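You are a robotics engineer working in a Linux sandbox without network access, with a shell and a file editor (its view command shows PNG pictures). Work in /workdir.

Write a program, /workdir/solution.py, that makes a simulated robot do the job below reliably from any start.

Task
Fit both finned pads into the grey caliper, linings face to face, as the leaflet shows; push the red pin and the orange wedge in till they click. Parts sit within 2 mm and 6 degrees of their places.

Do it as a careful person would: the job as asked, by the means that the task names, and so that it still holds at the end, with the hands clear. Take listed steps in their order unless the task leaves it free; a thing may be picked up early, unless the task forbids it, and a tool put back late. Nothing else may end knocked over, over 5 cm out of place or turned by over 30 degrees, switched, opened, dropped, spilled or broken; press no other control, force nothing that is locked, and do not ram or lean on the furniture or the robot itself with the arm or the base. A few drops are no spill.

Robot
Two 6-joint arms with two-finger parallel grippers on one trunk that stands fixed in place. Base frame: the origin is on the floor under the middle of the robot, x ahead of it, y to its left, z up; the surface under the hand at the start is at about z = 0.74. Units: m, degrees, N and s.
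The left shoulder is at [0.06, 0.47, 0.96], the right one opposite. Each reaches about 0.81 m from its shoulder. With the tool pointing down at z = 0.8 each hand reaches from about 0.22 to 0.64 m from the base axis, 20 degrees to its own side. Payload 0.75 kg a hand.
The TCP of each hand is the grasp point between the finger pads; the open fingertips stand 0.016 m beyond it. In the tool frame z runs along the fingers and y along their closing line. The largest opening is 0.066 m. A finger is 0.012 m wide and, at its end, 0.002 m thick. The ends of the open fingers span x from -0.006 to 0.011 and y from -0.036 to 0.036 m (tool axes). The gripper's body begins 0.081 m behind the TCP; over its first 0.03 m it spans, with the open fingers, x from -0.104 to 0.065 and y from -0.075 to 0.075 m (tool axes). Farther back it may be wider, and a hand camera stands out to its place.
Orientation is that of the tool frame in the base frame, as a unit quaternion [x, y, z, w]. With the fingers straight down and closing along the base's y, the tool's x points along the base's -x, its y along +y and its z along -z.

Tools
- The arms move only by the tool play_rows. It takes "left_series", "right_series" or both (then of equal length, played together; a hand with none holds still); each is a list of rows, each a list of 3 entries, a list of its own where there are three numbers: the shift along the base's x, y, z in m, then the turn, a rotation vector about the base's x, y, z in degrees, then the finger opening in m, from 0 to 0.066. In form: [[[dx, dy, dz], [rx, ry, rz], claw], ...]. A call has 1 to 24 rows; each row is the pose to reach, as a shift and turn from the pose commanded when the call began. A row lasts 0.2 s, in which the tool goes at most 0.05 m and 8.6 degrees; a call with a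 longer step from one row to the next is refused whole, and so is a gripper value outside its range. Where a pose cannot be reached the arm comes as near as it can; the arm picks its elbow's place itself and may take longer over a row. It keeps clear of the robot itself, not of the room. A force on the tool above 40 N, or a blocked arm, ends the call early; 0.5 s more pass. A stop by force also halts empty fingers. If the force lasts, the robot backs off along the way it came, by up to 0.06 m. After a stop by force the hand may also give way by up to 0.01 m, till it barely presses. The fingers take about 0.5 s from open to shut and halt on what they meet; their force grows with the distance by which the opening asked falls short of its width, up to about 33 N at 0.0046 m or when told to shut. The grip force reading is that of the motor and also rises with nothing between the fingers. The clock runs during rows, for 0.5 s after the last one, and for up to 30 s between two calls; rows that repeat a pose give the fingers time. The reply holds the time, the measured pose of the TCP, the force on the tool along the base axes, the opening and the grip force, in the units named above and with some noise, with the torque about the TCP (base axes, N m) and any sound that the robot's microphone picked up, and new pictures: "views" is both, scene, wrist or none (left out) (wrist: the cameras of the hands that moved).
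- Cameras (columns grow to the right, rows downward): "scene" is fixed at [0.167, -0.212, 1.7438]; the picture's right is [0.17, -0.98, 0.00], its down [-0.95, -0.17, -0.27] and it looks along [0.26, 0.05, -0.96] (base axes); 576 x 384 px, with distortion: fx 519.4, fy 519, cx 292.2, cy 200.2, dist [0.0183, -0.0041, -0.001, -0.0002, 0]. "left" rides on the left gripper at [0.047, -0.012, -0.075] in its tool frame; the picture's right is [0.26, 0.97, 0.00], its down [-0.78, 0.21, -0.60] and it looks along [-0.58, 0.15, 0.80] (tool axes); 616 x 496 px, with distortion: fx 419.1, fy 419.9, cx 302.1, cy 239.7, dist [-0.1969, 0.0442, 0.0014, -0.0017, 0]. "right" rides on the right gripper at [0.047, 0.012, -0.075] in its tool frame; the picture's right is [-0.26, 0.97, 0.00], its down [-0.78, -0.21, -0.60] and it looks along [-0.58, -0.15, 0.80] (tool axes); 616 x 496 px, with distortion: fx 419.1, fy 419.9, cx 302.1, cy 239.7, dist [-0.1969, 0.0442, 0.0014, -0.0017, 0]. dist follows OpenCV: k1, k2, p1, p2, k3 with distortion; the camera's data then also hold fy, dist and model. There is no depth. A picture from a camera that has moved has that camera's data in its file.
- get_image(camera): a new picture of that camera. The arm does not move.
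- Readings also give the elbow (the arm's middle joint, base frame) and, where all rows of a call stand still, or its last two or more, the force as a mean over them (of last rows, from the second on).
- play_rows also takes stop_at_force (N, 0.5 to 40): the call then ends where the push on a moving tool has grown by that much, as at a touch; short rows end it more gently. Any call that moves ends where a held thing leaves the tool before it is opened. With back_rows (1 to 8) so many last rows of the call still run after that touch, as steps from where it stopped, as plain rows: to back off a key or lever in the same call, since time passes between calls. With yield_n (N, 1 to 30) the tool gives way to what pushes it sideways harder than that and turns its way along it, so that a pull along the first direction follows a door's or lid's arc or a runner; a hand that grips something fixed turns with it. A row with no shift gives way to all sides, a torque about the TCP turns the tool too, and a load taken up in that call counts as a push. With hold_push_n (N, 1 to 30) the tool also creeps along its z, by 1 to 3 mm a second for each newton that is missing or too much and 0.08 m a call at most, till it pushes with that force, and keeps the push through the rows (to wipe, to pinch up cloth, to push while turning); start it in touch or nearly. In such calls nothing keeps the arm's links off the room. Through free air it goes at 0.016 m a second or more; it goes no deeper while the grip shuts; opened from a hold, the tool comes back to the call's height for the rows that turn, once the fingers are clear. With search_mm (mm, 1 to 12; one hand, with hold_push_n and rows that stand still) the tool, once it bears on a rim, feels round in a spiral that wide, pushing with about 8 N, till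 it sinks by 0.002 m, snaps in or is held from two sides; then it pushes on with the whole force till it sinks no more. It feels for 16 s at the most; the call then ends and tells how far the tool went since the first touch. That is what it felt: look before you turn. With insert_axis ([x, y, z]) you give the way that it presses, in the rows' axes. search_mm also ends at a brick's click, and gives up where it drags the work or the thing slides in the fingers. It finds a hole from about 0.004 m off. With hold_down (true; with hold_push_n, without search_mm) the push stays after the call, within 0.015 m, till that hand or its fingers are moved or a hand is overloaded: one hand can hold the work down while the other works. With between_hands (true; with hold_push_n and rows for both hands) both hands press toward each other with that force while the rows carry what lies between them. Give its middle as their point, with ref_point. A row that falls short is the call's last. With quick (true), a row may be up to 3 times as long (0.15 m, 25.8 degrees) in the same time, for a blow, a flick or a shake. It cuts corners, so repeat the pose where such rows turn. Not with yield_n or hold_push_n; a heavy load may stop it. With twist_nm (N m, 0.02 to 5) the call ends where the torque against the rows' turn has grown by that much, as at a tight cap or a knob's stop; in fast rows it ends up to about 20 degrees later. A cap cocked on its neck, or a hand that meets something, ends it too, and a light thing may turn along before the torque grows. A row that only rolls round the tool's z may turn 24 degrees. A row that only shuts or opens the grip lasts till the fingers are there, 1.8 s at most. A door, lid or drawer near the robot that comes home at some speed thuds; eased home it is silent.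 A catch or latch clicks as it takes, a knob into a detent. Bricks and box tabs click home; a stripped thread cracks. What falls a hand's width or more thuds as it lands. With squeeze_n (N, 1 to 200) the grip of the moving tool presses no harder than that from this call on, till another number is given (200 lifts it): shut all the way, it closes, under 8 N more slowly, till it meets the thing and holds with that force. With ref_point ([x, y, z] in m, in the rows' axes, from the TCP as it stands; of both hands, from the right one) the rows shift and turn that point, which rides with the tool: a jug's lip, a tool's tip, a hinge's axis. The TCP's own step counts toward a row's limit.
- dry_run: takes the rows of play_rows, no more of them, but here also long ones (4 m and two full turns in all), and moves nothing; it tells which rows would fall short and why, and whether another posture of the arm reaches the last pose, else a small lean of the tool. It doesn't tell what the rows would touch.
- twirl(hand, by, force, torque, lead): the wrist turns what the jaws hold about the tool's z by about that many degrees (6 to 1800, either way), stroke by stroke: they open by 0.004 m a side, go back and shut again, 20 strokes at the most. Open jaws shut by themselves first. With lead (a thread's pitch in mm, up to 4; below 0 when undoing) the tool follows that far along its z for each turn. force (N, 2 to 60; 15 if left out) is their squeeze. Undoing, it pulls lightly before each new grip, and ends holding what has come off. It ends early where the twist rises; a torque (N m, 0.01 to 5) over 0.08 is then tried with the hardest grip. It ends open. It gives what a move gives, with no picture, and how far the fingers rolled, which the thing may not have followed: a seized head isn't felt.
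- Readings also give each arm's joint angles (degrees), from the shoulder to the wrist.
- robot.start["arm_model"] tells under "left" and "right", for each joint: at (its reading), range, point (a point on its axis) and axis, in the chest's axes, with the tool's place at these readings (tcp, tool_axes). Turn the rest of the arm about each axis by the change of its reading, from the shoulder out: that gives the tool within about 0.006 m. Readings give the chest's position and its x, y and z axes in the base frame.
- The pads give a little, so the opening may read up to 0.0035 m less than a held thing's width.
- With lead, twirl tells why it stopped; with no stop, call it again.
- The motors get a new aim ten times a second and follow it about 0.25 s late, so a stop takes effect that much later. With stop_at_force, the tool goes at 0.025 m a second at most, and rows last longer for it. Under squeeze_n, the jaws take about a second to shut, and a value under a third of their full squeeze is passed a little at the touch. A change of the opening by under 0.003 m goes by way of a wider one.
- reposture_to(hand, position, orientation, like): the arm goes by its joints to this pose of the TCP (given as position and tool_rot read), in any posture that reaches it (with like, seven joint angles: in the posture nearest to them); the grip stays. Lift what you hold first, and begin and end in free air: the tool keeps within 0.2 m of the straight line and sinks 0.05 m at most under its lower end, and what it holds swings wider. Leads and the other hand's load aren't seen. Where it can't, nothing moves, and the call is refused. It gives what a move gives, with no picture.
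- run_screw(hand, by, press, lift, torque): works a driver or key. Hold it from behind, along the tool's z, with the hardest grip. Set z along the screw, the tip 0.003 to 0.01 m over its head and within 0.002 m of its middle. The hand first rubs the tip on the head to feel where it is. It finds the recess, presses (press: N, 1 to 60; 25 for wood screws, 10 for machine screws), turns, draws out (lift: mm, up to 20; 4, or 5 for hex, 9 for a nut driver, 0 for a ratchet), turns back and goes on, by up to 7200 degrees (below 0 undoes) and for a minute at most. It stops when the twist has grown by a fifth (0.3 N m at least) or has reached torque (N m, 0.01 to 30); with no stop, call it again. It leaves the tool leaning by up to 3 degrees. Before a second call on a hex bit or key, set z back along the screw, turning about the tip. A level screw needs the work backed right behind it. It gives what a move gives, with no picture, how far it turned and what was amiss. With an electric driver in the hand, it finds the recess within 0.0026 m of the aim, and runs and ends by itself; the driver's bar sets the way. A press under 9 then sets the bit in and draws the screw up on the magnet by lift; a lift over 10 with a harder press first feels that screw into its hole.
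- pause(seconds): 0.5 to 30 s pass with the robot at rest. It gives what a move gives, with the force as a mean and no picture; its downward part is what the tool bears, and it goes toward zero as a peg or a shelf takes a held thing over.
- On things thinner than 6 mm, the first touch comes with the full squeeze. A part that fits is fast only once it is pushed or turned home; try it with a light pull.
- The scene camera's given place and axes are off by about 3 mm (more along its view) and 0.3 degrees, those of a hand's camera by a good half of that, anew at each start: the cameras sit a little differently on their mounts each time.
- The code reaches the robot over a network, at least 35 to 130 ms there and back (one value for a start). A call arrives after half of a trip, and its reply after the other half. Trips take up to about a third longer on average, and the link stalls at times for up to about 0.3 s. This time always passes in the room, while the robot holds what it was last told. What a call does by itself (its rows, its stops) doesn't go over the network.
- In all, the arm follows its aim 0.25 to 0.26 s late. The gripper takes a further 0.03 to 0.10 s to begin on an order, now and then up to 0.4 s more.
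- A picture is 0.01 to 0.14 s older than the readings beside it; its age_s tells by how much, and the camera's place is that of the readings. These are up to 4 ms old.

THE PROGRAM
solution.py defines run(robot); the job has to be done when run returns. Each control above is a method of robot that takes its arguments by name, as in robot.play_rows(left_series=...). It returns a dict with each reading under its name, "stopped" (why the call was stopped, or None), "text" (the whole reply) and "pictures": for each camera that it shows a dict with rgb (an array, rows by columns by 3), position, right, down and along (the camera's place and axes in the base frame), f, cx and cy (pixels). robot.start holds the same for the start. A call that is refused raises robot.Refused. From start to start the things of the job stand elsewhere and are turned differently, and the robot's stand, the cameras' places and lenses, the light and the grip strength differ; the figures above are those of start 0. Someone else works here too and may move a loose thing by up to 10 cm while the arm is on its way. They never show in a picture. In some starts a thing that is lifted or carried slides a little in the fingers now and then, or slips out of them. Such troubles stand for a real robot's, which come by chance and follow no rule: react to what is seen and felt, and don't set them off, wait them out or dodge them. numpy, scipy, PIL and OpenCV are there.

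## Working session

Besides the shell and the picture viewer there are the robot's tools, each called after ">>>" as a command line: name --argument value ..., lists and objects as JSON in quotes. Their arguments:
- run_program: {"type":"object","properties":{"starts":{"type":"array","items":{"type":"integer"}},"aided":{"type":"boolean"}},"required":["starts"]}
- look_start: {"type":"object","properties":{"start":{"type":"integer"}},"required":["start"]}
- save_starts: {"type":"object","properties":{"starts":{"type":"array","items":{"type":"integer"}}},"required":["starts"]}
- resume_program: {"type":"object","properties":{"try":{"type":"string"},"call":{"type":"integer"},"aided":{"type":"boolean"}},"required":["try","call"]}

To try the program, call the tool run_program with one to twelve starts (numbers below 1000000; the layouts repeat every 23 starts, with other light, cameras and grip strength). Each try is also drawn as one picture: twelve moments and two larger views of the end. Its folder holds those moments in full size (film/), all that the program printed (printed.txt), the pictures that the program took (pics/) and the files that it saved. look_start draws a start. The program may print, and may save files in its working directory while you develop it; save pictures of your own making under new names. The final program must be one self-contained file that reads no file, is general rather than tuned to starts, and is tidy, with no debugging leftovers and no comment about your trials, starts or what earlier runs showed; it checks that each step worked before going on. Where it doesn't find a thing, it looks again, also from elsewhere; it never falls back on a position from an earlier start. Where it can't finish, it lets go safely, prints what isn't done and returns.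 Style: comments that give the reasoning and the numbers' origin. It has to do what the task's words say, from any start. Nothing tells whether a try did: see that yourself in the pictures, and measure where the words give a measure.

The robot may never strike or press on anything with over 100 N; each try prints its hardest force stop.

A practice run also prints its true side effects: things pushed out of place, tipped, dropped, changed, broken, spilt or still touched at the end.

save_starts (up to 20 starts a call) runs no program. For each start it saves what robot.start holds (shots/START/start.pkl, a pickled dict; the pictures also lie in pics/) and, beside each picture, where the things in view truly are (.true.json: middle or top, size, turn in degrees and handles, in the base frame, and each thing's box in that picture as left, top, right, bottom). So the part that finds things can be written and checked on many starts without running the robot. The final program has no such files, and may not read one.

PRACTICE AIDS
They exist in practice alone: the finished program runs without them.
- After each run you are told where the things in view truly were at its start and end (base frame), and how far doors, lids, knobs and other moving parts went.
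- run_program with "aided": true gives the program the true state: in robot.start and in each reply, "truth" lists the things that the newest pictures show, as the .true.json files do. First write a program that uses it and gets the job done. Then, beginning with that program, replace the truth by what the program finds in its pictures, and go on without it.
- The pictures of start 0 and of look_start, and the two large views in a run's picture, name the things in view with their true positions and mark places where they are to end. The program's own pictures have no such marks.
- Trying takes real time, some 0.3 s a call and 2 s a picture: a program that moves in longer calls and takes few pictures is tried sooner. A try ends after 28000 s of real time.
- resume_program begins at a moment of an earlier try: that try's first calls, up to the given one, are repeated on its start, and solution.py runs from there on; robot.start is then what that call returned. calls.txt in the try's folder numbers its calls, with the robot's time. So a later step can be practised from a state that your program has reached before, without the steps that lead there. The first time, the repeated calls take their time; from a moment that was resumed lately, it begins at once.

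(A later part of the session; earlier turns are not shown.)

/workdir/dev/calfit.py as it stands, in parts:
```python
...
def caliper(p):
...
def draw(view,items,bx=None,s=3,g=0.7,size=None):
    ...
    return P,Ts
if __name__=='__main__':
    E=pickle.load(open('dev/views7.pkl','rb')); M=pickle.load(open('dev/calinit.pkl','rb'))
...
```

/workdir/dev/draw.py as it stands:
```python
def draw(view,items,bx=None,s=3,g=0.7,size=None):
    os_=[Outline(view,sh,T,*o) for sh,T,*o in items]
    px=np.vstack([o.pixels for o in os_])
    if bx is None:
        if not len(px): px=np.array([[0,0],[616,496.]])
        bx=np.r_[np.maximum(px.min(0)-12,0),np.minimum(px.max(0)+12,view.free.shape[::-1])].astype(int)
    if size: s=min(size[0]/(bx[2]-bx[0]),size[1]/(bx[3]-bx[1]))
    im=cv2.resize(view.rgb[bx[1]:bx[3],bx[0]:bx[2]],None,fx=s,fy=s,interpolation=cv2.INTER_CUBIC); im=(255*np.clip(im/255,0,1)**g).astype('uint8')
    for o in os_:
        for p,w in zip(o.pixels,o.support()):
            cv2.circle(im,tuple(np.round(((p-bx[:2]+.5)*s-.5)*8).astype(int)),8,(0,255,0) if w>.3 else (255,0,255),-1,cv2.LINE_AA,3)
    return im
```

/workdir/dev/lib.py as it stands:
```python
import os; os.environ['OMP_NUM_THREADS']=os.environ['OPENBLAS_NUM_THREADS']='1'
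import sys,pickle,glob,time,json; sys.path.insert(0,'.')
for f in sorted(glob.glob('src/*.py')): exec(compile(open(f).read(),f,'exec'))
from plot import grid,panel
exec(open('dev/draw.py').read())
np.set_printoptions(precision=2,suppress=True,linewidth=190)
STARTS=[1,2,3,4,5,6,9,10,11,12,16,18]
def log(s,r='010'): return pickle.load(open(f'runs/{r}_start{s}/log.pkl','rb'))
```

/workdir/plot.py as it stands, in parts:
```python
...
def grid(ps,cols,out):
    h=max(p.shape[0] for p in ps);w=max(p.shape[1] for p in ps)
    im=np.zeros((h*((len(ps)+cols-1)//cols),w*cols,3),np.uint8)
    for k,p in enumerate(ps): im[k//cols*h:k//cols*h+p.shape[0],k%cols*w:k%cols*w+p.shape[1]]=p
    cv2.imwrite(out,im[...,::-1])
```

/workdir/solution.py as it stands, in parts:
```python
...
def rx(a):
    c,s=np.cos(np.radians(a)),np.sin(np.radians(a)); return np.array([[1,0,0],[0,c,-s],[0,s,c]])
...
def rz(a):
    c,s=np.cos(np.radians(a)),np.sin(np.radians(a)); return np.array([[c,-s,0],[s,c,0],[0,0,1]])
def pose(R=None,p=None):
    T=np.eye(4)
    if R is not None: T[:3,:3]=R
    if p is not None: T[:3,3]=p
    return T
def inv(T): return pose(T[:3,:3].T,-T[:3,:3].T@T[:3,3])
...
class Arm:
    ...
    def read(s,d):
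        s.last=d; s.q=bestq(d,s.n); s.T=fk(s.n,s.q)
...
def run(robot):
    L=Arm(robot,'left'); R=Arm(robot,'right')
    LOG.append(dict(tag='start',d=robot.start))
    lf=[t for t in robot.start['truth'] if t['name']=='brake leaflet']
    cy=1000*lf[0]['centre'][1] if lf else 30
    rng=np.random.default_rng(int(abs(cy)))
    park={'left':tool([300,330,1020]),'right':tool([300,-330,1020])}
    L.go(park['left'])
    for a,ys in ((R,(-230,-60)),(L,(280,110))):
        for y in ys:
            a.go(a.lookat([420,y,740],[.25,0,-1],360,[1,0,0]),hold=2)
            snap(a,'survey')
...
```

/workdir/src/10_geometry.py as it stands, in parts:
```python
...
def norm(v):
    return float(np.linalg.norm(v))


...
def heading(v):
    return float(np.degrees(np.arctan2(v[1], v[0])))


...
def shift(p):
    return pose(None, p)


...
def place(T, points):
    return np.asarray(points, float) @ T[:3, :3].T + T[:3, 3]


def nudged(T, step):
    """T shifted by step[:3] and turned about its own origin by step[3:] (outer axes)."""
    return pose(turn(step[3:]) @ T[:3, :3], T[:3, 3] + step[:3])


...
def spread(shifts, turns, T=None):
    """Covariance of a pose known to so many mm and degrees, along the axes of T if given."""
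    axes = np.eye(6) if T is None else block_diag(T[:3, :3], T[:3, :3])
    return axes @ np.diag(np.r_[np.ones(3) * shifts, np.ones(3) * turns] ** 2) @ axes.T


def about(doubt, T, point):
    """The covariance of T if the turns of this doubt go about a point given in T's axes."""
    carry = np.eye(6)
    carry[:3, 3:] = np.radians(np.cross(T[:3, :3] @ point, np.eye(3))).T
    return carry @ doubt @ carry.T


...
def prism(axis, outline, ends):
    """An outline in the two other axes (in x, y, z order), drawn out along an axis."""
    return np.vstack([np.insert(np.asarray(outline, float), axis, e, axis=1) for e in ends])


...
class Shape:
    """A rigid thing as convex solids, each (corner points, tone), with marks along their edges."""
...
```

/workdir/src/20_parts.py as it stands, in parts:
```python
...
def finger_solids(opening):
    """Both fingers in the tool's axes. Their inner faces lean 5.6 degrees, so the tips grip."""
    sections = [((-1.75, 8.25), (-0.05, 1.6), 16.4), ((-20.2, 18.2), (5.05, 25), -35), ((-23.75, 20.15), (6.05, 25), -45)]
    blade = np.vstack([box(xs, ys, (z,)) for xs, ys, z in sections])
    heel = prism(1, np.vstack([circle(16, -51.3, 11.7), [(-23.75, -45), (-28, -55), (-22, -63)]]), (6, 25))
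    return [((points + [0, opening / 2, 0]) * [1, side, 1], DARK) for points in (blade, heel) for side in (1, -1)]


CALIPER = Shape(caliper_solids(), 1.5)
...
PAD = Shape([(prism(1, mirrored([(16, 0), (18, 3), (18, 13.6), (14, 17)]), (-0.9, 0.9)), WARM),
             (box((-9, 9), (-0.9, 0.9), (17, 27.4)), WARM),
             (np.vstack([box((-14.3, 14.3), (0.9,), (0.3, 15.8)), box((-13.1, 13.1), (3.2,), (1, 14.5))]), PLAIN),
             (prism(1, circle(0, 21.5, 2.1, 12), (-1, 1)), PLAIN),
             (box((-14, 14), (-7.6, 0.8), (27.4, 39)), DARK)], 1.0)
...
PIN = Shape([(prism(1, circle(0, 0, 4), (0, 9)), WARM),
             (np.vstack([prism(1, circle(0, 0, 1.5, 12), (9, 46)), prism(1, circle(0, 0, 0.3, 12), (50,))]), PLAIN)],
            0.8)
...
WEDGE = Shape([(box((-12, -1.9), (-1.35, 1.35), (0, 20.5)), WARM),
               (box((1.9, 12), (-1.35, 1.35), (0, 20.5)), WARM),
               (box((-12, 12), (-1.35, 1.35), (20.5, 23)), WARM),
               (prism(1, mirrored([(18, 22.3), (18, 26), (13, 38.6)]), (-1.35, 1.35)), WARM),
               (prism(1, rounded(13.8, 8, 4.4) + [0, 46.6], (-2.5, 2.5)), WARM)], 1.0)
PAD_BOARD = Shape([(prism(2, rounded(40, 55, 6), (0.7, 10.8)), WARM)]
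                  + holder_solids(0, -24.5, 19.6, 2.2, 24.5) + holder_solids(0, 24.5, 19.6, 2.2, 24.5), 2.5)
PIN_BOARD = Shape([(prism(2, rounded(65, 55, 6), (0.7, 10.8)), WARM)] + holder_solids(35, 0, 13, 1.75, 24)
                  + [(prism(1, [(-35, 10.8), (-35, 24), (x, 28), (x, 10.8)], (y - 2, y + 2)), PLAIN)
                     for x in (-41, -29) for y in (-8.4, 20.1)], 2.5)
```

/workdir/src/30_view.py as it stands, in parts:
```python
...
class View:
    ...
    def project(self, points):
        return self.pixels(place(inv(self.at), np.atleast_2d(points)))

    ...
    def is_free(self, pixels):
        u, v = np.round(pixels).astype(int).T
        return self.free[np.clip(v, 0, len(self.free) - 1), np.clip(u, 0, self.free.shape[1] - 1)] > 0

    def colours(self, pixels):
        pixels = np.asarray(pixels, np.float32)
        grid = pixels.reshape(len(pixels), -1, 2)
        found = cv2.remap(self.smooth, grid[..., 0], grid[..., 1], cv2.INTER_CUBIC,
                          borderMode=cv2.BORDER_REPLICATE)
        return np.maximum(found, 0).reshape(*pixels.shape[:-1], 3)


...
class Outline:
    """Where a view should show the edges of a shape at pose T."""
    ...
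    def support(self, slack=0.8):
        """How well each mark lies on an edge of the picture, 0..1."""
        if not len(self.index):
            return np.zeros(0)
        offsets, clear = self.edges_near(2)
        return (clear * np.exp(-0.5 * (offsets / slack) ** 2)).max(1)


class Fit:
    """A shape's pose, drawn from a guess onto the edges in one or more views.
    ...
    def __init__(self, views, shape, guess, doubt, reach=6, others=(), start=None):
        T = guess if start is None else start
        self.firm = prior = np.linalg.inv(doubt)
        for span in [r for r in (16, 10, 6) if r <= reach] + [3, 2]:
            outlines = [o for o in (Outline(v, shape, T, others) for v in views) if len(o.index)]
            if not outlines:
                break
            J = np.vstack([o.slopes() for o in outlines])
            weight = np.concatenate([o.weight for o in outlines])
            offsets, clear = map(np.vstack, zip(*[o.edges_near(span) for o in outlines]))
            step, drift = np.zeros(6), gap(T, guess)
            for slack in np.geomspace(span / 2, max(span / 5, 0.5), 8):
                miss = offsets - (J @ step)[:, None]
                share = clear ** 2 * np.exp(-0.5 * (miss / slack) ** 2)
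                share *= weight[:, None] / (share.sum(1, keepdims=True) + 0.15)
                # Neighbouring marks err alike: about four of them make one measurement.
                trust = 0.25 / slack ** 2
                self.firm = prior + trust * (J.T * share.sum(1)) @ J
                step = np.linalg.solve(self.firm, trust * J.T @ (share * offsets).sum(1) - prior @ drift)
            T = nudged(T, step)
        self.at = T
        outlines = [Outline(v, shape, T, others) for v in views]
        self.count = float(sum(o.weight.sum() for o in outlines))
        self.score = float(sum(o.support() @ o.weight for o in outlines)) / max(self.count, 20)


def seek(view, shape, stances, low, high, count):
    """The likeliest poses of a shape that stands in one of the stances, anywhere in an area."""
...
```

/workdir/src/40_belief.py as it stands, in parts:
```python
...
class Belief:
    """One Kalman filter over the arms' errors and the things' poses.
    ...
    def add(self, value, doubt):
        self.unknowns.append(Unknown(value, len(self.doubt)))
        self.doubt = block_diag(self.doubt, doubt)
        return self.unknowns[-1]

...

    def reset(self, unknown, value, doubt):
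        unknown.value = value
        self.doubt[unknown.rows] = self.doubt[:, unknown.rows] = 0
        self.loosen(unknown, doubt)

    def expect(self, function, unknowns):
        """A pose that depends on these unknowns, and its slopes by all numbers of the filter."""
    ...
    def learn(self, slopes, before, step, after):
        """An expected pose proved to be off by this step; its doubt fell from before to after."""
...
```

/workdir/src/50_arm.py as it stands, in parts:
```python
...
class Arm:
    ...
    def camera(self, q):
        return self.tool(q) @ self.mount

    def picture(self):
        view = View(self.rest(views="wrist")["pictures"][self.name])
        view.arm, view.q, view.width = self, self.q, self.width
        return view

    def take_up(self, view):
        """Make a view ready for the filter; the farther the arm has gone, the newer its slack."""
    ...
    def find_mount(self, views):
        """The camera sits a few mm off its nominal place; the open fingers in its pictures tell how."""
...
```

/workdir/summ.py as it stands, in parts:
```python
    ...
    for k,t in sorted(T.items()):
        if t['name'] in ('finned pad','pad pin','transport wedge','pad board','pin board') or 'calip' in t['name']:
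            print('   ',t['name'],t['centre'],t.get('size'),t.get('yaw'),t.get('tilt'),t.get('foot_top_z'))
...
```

View /workdir/v/a.png

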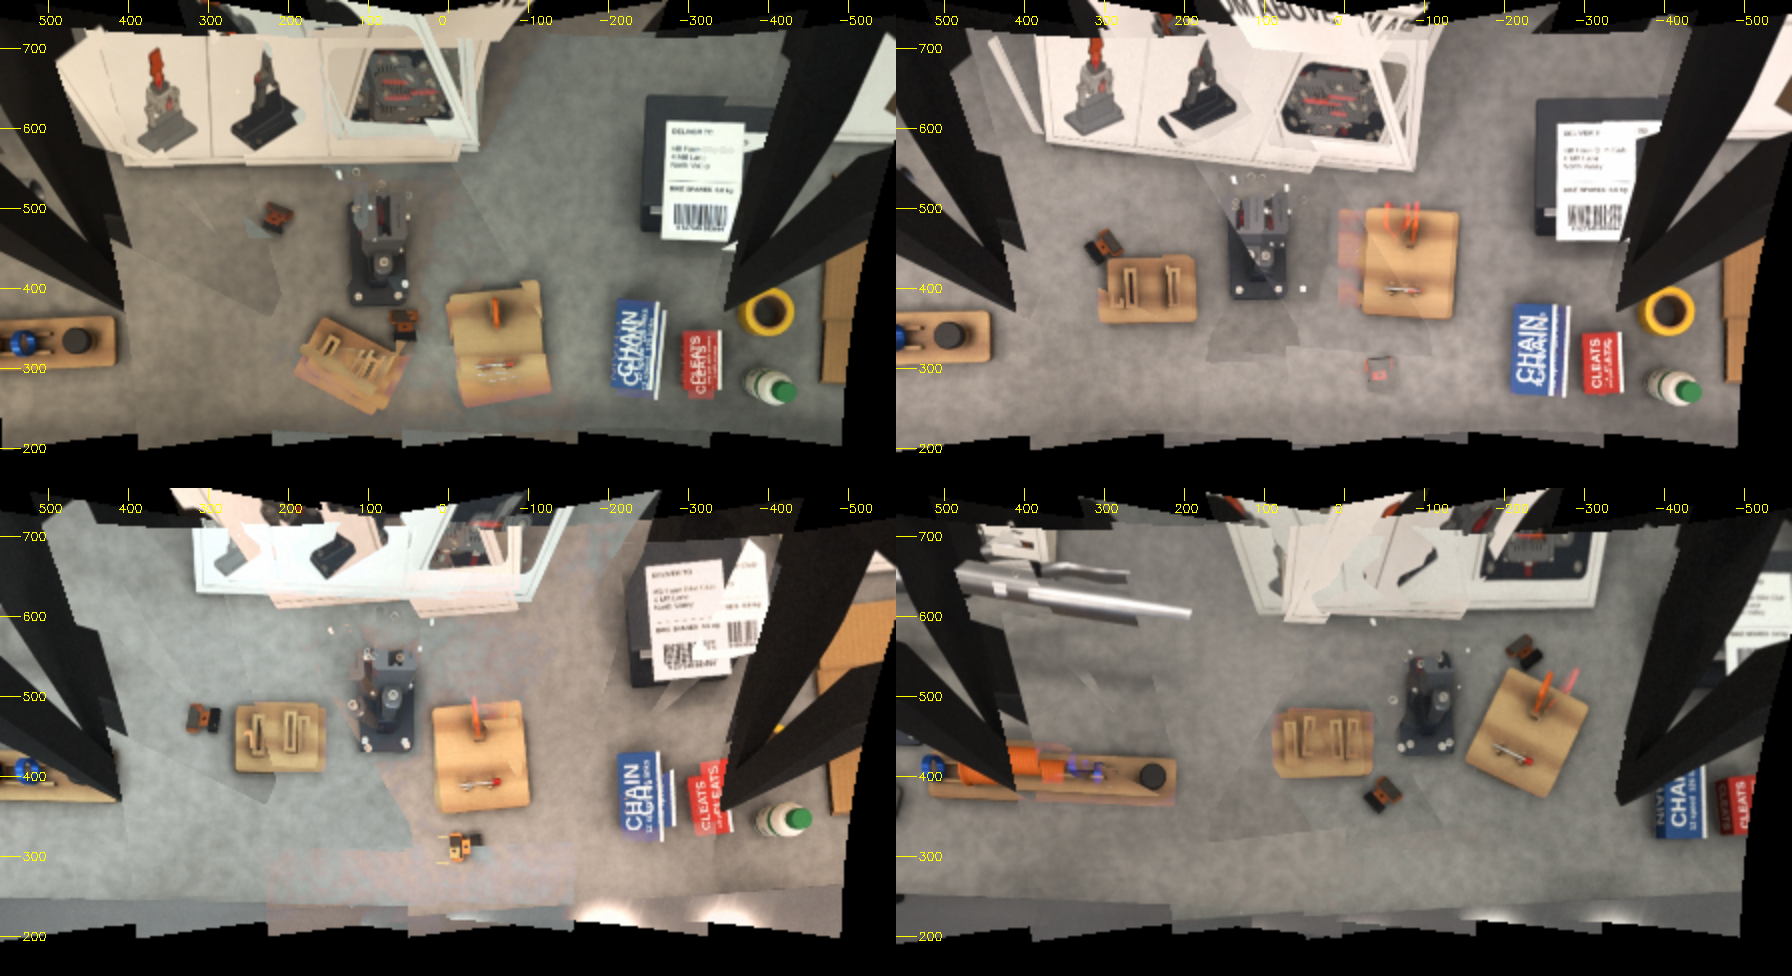

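```bash
cd /workdir && cat >> src/20_parts.py <<'E'
# The leaflet's card leans back; origin in the middle of its foot.
LEAFLET = Shape([(prism(1, [(0, 0), (186, 265), (193, 265), (193, 0)], (-210, 210)), BRIGHT)], 15)

# In the caliper's axes, what only has to be kept clear of: its bleed nipple and hose fitting,
# the bench, and the room that the neighbouring jobs take up on both sides.
SURROUNDINGS = [Shape([(box((21, 45), (9, 27), (84, 111)), PLAIN)], 2.5),
                Shape([(box((-260, 600), (-900, 900), (-40, 0)), PLAIN),
                       (box((-200, 400), (-900, -275), (0, 32)), PLAIN),
                       (box((-200, 400), (-900, -430), (0, 80)), PLAIN),
                       (box((-5, 400), (-900, -300), (0, 80)), PLAIN),
                       (box((-160, 400), (315, 900), (0, 50)), PLAIN),
                       (box((40, 400), (310, 900), (0, 170)), PLAIN)], 200)]

FINGER = Shape(finger_solids(0)[::2], 2.0)
# Rail, camera, body, motor and wrist, in the tool's axes.
HAND = Shape([(box((-31, 31), (-75, 75), (-111, -70)), PLAIN), (box((31, 65), (-25, 25), (-111, -66)), PLAIN),
              (box((-32, 32), (-32, 32), (-160, -111)), PLAIN), (box((-104, -31), (-27, 27), (-145, -88)), PLAIN),
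              (box((-45, 45), (-45, 45), (-240, -160)), PLAIN)], 10)


def stances(shape, tilts, yaws):
    """Poses in which a shape rests on level ground with its middle over the origin."""
    turns = [rz(yaw) @ rx(tilt) for tilt in tilts for yaw in yaws]
    return [pose(R, [*-(R @ shape.middle)[:2], -(shape.corners @ R[2]).min()]) for R in turns]


E
cat > src/60_cell.py <<'E'
# ---------------------------------------------------------------- the things and their places


class Thing:
    """Something whose pose the filter keeps, in the room or in the axes of what holds it."""

    def __init__(self, name, shape, stances, belief):
        self.name, self.shape, self.stances, self.belief = name, shape, stances, belief
        self.unknown = belief.add(pose(), spread(1, 1))
        self.holder, self.known = None, False

    @property
    def at(self):
        return (self.holder.at if self.holder else pose()) @ self.unknown.value

    @property
    def middle(self):
        return place(self.at, self.shape.middle)

    @property
    def unknowns(self):
        return [self.unknown] + (self.holder.unknowns if self.holder else [])

    def put(self, T, shifts, turns, holder=None, pivot=None):
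        """Begin afresh at pose T in the room."""
        self.holder, self.known = holder, True
        self.belief.reset(self.unknown, inv(holder.at) @ T if holder else T)
        self.loosen(shifts, turns, pivot)

    def loosen(self, shifts, turns, pivot=None):
        """It may have moved by about so much, in its holder's axes and round a point of its own."""
        pivot = self.shape.middle if pivot is None else pivot
        self.belief.loosen(self.unknown, about(spread(shifts, turns), self.unknown.value, pivot))


class Sight:
    """Finds and tracks the things in the hand cameras' pictures."""

    # Share of a shape's edges that must show. True fits reach 0.4 to 0.8, false ones 0.25.
    SURE = 0.33

    def __init__(self, belief):
        self.belief = belief
        self.caliper = Thing("caliper", CALIPER, stances(CALIPER, [0], range(-18, 19, 6)), belief)
        self.leaflet = Thing("leaflet", LEAFLET, [], belief)
        self.pad_board = Thing("pad board", PAD_BOARD, stances(PAD_BOARD, [0], range(0, 180, 6)), belief)
        self.pin_board = Thing("pin board", PIN_BOARD, stances(PIN_BOARD, [0], range(0, 360, 6)), belief)
        # A loose pad lies on its fins and its lower edge, or on its lining.
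        self.pads = [Thing("pad", PAD, stances(PAD, (76, -96), range(0, 360, 12)), belief) for _ in range(2)]
        self.pin = Thing("pin", PIN, stances(PIN, [-3], range(0, 360, 8)), belief)
        self.wedge = Thing("wedge", WEDGE, stances(WEDGE, [88.5], range(0, 360, 10)), belief)
        self.things = [self.caliper, self.leaflet, self.pad_board, self.pin_board, *self.pads, self.pin, self.wedge]

    def others(self, thing):
        """What may hide it; parts that sit in one another must not be grown to hide each other."""
        return [(t.shape, t.at, 0.0) for t in self.things if t.known and t is not thing]

    def see(self, view, thing, starts=()):
        """Fit a thing in a view and learn from it. Gives the fit, or None if it isn't there."""
        arm = view.arm
        view.at = arm.camera(view.q)
        expected, slopes = self.belief.expect(lambda: view.at @ inv(arm.camera(view.q)) @ thing.at,
                                              arm.unknowns + thing.unknowns)
        # However sharp the picture, lens and model err by a tenth of a millimetre or so.
        sight = thing.middle - view.at[:3, 3]
        floor = spread(0.1, np.degrees(0.15 / thing.shape.size))
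        floor[:3, :3] += np.outer(sight, sight) * (0.002 + 0.1 / thing.shape.size) ** 2
        doubt = slopes @ self.belief.doubt @ slopes.T + about(floor, expected, thing.shape.middle)
        fit = best_fit(view, thing.shape, expected, doubt, self.others(thing), starts)
        if fit is None or fit.score < self.SURE:
            return None
        self.belief.learn(slopes, doubt, gap(fit.at, expected), np.linalg.inv(fit.firm))
        view.at = arm.camera(view.q)
        return fit

    def candidates(self, view, thing, low, high):
        """Fits of a thing in any of its stances within an area, the best first."""
        others = self.others(thing)
        loose = thing.shape.size < 60  # small parts may lie on or lean against the rest
        doubt = spread((6, 6, 6), (12, 12, 8)) if loose else spread(8, (2, 2, 4))
        fits = [Fit([view], thing.shape, T, about(doubt, T, thing.shape.middle), 6, others)
                for _, T in seek(view, thing.shape, thing.stances, low, high, 8 if loose else 3)]
        return sorted(fits, key=lambda fit: -fit.merit)

    def find_leaflet(self, views):
        """Its foot is the line behind the caliper along which the bench gives way to white paper."""
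        along, best = np.arange(-400, 401, 10), 0
        for yaw, x in itertools.product(range(-20, 21), range(55, 190, 2)):
            T = self.caliper.at @ pose(rz(yaw), [x, 0, 0])
            step = np.zeros(len(along))
            for view in views:
                bench, paper = (view.project(place(T, np.c_[along * 0 + dx, along, along * 0])) for dx in (-3, 3))
                rise = np.log((view.colours(paper).sum(1) + 30) / (view.colours(bench).sum(1) + 30))
                step = np.maximum(step, np.minimum(rise, 0.3) * view.is_free(bench) * view.is_free(paper))
            sums = np.convolve(step, np.ones(42), "same")
            if sums.max() > best:
                best = sums.max()
                self.leaflet.put(T @ shift([0, along[sums.argmax()], 0]), 3, 1)


E
python3 - <<'E'
p='/workdir/src/40_belief.py'; s=open(p).read()
s=s.replace('''    def reset(self, unknown, value, doubt):
        unknown.value = value
        self.doubt[unknown.rows] = self.doubt[:, unknown.rows] = 0
        self.loosen(unknown, doubt)
''','''    def reset(self, unknown, value):
        unknown.value = value
        self.doubt[unknown.rows] = self.doubt[:, unknown.rows] = 0
''')
open(p,'w').write(s)
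p='/workdir/src/30_view.py'; s=open(p).read()
s=s.replace('''        self.score = float(sum(o.support() @ o.weight for o in outlines)) / max(self.count, 20)

''','''        support = float(sum(o.support() @ o.weight for o in outlines))
        self.score = support / max(self.count, 20)
        # Between rival poses, one that shows little of the shape proves little.
        self.merit = support / (self.count + 0.08 * len(shape.points))


def best_fit(view, shape, guess, doubt, others, starts=()):
    """The best of the fits begun at the guess and, where it is vague, to both sides of it."""
    outline = Outline(view, shape, guess, others)
    if len(outline.index) < 15:
        return None
    root = np.linalg.cholesky(doubt)
    _, sways, ways = np.linalg.svd(outline.slopes() @ root / np.sqrt(len(outline.index)), full_matrices=False)
    starts = [guess, *starts] + [nudged(guess, sign * root @ way) for way in ways[sways > 3] for sign in (1.3, -1.3)]
    fits = [Fit([view], shape, guess, doubt, 2.5 * norm(sways), others, start) for start in starts]
    return max(fits, key=lambda fit: fit.merit)

''')
open(p,'w').write(s)
E
cat > dev/off1.py <<'E'
from lib import *
class Fake:
    def __init__(s,L): s.start=L[0]['d']; s.next=None
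    def play_rows(s,**k): return s.next
def calibrated(s):
    L=log(s); R=Fake(L); B=Belief(); arms={n:Arm(R,n,B) for n in('left','right')}; S=Sight(B); V={'survey':[],'cal':[]}
    for e in L:
        if e['tag'] in V:
            R.next=e['d']; V[e['tag']].append(arms[e['n']].picture())
    for a in arms.values(): a.find_mount([v for v in V['survey'] if v.arm is a])
    c=[]
    for v in V['survey']:
        v.arm.take_up(v); f=S.candidates(v,S.caliper,(390,-200),(570,250)); 
        if f and f[0].score>.33: c.append((f[0].merit,v,inv(v.at)@f[0].at))
    c.sort(key=lambda x:-x[0]); T=c[0][1].at@c[0][2]
    S.caliper.put(pose(rz(heading(T[:,0])),[T[0,3],T[1,3],BENCH]),(20,20,1.5),(.15,.15,5),pivot=np.zeros(3))
    sc=[]
    for m,v,T in c:
        if m>.25: f=S.see(v,S.caliper,[v.arm.camera(v.q)@T]); sc.append(f.score if f else 0)
    for v in V['cal']:
        v.arm.take_up(v); f=S.see(v,S.caliper); sc.append(f.score if f else 0)
    for v in V['survey']: v.at=v.arm.camera(v.q)
    truth={}
    for e in L:
        for t in e['d'].get('truth') or []: truth[(t['name'],tuple(t['centre']))]=t
    return S,V,arms,sc,list(truth.values())
def job(s):
    t0=time.time(); S,V,arms,sc,truth=calibrated(s); o=['%d %.0fs cal %s %.1f %s'%(s,time.time()-t0,S.caliper.at[:3,3].round(1),heading(S.caliper.at[:,0]),np.round(sc,2))]
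    c=S.caliper.at[:2,3]; lo,hi=c-[240,290],c+[130,310]
    t0=time.time(); S.find_leaflet(V['survey']); lf=[t for t in truth if t['name']=='brake leaflet']
    o.append('  leaflet %.0fs %s %.0f'%(time.time()-t0,S.leaflet.middle.round()-(1000*np.array(lf[0]['centre']) if lf else 0),heading(S.leaflet.at[:,0])-(lf[0]['yaw']+90 if lf else 0)))
    for th,nm in((S.pin_board,'pin board'),(S.pad_board,'pad board'),(S.pads[0],'finned pad')):
        t0=time.time(); fs=sorted([f for v in V['survey'] for f in S.candidates(v,th,lo,hi)],key=lambda f:-f.merit)
        tr=[1000*np.array(t['centre']) for t in truth if t['name']==nm]
        def lab(f):
            d=[norm((place(f.at,th.shape.middle)-t)[:2]) for t in tr]; return 'ABCD'[np.argmin(d)] if min(d)<7 else 'x'
        o.append('  %s %.0fs '%(nm,time.time()-t0)+' '.join('%s%.0f/%.0f'%(lab(f),100*f.merit,100*f.score) for f in fs[:8 if 'fin' in nm else 5]))
        if 'board' in nm: th.put(fs[0].at,1,1)
    return '\n'.join(o)
if __name__=='__main__':
    import multiprocessing as mp
    for r in mp.Pool(2).imap(job,[int(a) for a in sys.argv[1:]] or STARTS): print(r,flush=True)
E
python3 dev/off1.py
```

```text
1 8s cal [449.8  79.9 740.2] -0.2 [0.57 0.54 0.72 0.5  0.6  0.54 0.49 0.53 0.58 0.59 0.59 0.5  0.65]
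  leaflet 2s [2. 5. 0.] -0
  pin board 20s A50/59 A46/58 x45/58 A45/53 x42/53
  pad board 10s A54/62 A54/62 A53/64 A53/64 A50/62
  finned pad 18s B54/62 B49/55 A45/53 A43/50 B43/53 B42/55 A42/48 A41/49
2 8s cal [452.3 -18.9 740. ] 0.1 [0.52 0.49 0.46 0.44 0.49 0.54 0.49 0.64 0.61 0.56 0.52 0.51]
  leaflet 2s [ 5.  0. -1.] -1
  pin board 20s A52/65 A52/64 A46/53 A41/47 x38/48
  pad board 10s A52/59 A52/59 x41/52 A36/47 x34/41
  finned pad 18s A55/61 A52/62 A51/62 A50/58 A42/50 B41/46 B38/43 A35/44
3 8s cal [447.1 -69.6 740.1] 0.0 [0.6  0.58 0.68 0.49 0.62 0.54 0.56 0.59 0.58 0.58 0.53 0.62 0.62]
  leaflet 2s [-1.  3. -1.] 0
  pin board 22s A51/60 A51/60 A51/62 A46/54 A43/51
  pad board 11s A53/61 A53/61 x35/40 x25/28 x23/26
  finned pad 19s B52/63 A47/53 B46/51 B46/53 A45/52 A45/52 A43/52 x34/55
4 9s cal [448.7  25.6 740.8] -0.4 [0.51 0.49 0.59 0.6  0.58 0.57 0.58 0.53 0.52 0.53 0.56 0.61]
  leaflet 3s [ 0. -3.  0.] -0
  pin board 20s A56/64 A48/55 A47/57 A41/50 x36/45
  pad board 11s A54/61 A54/61 A45/53 A45/53 x31/35
  finned pad 20s B57/67 B54/60 A52/58 B51/57 B43/50 A39/47 B36/41 B36/40
5 9s cal [453.8 -75.3 740.4] -0.4 [0.57 0.64 0.67 0.66 0.63 0.61 0.65 0.56 0.52 0.57 0.55 0.58 0.6 ]
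  leaflet 2s [ 5. -1.  0.] -0
  pin board 21s A52/60 A45/52 A43/54 A36/45 A32/39
  pad board 10s x54/61 x54/61 A53/67 A53/66 x25/29
  finned pad 18s B56/63 x55/62 x52/59 x50/58 B49/66 x46/53 B45/59 B44/51
6 10s cal [454.9  77.4 739.6] -0.3 [0.54 0.54 0.65 0.52 0.59 0.51 0.63 0.64 0.55 0.67 0.55 0.57 0.57]
  leaflet 2s [ 6. -4. -1.] -0
  pin board 22s A50/60 A50/57 x46/56 x46/56 A44/54
  pad board 10s A56/70 A55/69 A55/61 A55/61 x39/48
  finned pad 18s B59/70 B57/64 B53/59 B49/59 x46/52 B42/48 A42/48 B39/48
9 7s cal [448.9  78.9 739.9] -0.1 [0.56 0.51 0.67 0.63 0.59 0.59 0.62 0.6  0.57 0.5  0.5  0.47 0.57]
  leaflet 2s [ 0.  3. -1.] -0
  pin board 19s A50/63 A50/59 A46/59 A46/54 x45/62
  pad board 10s A51/58 A47/54 A41/46 x36/45 x34/43
  finned pad 18s B56/62 B54/60 B47/54 B44/50 A42/48 A39/46 B35/39 A34/39
10 8s cal [ 497.5 -110.3  740. ] 0.4 [0.53 0.52 0.56 0.63 0.55 0.6  0.52 0.   0.54 0.   0.   0.  ]
  leaflet 2s [ 1. 11.  0.] -1
  pin board 17s x54/64 x47/56 x47/55 x41/48 x34/39
  pad board 8s x56/63 x56/63 x42/51 x42/51 x28/32
  finned pad 15s x49/57 x49/55 x48/54 x46/54 x37/43 x33/40 x31/35 x29/34
11 8s cal [506.7  83.9 740.7] 0.4 [0.58 0.54 0.71 0.58 0.54 0.56 0.52 0.59 0.55 0.53 0.58 0.61 0.55]
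  leaflet 3s [ 9. 12.  0.] -1
  pin board 20s x51/59 x44/54 x43/50 x41/52 x31/35
  pad board 10s x57/69 x53/60 x52/59 x32/36 x32/36
  finned pad 20s x55/63 x54/63 x54/67 x50/59 x50/56 x49/57 A41/48 x39/44
12 8s cal [450.  -20.1 739.6] 0.1 [0.57 0.56 0.56 0.5  0.49 0.68 0.54 0.57 0.6  0.67 0.62 0.63]
  leaflet 2s [ 1.  5. -1.] 0
  pin board 20s A48/58 A48/58 A45/53 A42/50 A38/45
  pad board 10s A51/58 A51/58 A43/53 A42/51 x28/32
  finned pad 20s B53/59 A53/59 A52/59 B51/59 B48/53 A47/55 A44/52 B41/47
16 8s cal [ 503.2 -121.9  739.5] -0.2 [0.45 0.4  0.49 0.44 0.39 0.42 0.6  0.6  0.67 0.   0.6  0.66]
  leaflet 2s [ 5. -4. -2.] -0
  pin board 20s A42/49 A38/44 x30/34 x29/33 x29/41
  pad board 9s A51/58 A49/55 A48/55 A45/51 x27/31
  finned pad 16s A46/53 x45/74 A43/48 x37/42 x37/42 x36/40 B35/40 x35/57
18 8s cal [ 445.1 -121.3  740.5] -0.1 [0.6  0.55 0.63 0.62 0.65 0.7  0.61 0.55 0.71 0.56 0.55 0.56]
  leaflet 3s [-4.  3.  0.] -0
  pin board 21s A55/64 A48/56 A46/54 A34/40 x31/36
  pad board 9s A51/62 A46/56 A28/69 x27/31 x27/30
  finned pad 17s A58/67 A56/62 A41/52 A41/54 B39/44 B36/41 A33/37 x29/59
```

```bash
cd /workdir && rm -f v/*.png && cat > dev/t4.py <<'E'
from off1 import *
import off1
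ims=[]
old=Sight.see
def see(self,view,thing,starts=()):
    f=old(self,view,thing,starts); im=draw(view,[(thing.shape,thing.at)],size=(300,300)); cv2.putText(im,view.arm.name+' %.2f'%(f.score if f else 0),(2,12),0,.5,(255,255,0)); ims.append(im); print(view.arm.name,view.arm.zeros.value,view.arm.base.value[:3,3],view.q); return f
Sight.see=see
calibrated(10)
Sight.see=old
S,V,arms,sc,truth=calibrated(16); c=S.caliper.at[:2,3]; lo,hi=c-[240,290],c+[130,310]
fs=sorted([(f,v) for v in V['survey'] for f in S.candidates(v,S.pads[0],lo,hi)],key=lambda f:-f[0].merit)
for f,v in fs[:12]:
    im=draw(v,[(PAD,f.at)],size=(300,300)); cv2.putText(im,'%.2f'%f.merit,(2,12),0,.5,(255,255,0)); ims.append(im)
grid(ims,6,'v/a.png')
E
python3 dev/t4.py
```

```text
right [ 0.03  0.05  0.04 -0.64  0.16  0.13] [  59.87 -469.81  959.83] [ 48.15  43.01  38.4   18.05 112.65  38.8 ]
right [ 0.03  0.05  0.04 -0.77  0.24 -0.39] [  59.81 -469.84  959.95] [33.33 15.16 83.44 12.52 99.69 18.91]
right [ 0.03  0.05  0.07 -0.82  0.23 -0.3 ] [  59.8  -469.82  960.03] [ 14.44  43.41  64.61  33.48  93.69 -62.68]
right [ 0.04  0.07  0.07 -0.81  0.25 -0.35] [  59.8  -469.83  960.03] [  37.96   27.98   78.77   -1.89   57.96 -158.69]
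right [-0.01  0.1   0.03 -0.8   0.27 -0.36] [  59.78 -469.82  960.02] [ 46.94  46.55  43.99 -12.87 103.31 -29.41]
right [-0.    0.1   0.06 -0.79  0.24 -0.36] [  59.78 -469.82  960.07] [ 47.77  37.39  61.56 -20.37  86.26 -78.79]
right [ 0.01  0.07  0.09 -0.79  0.22 -0.35] [  59.79 -469.82  960.04] [ 54.71  35.23  64.81 -22.09  92.04 -19.3 ]
left [0. 0. 0. 0. 0. 0.] [ 60. 470. 960.] [-39.23  43.78  60.02 -53.85  50.01 -99.49]
left [-0.73  0.21  0.2   7.71  3.34 -5.5 ] [ 58.81 462.36 959.76] [ -41.73   51.41   39.56  -34.32   59.59 -135.55]
left [-0.73  0.21  0.2   7.71  3.34 -5.5 ] [ 58.81 462.36 959.76] [ -53.06   51.42   37.44  -10.4    59.7  -132.49]
left [-0.73  0.21  0.2   7.71  3.34 -5.5 ] [ 58.81 462.36 959.76] [-43.77  53.13  35.41 -36.12  68.14 -84.23]
left [-0.73  0.21  0.2   7.71  3.34 -5.5 ] [ 58.81 462.36 959.76] [-55.53  49.46  43.     9.59  56.82 146.59]
```

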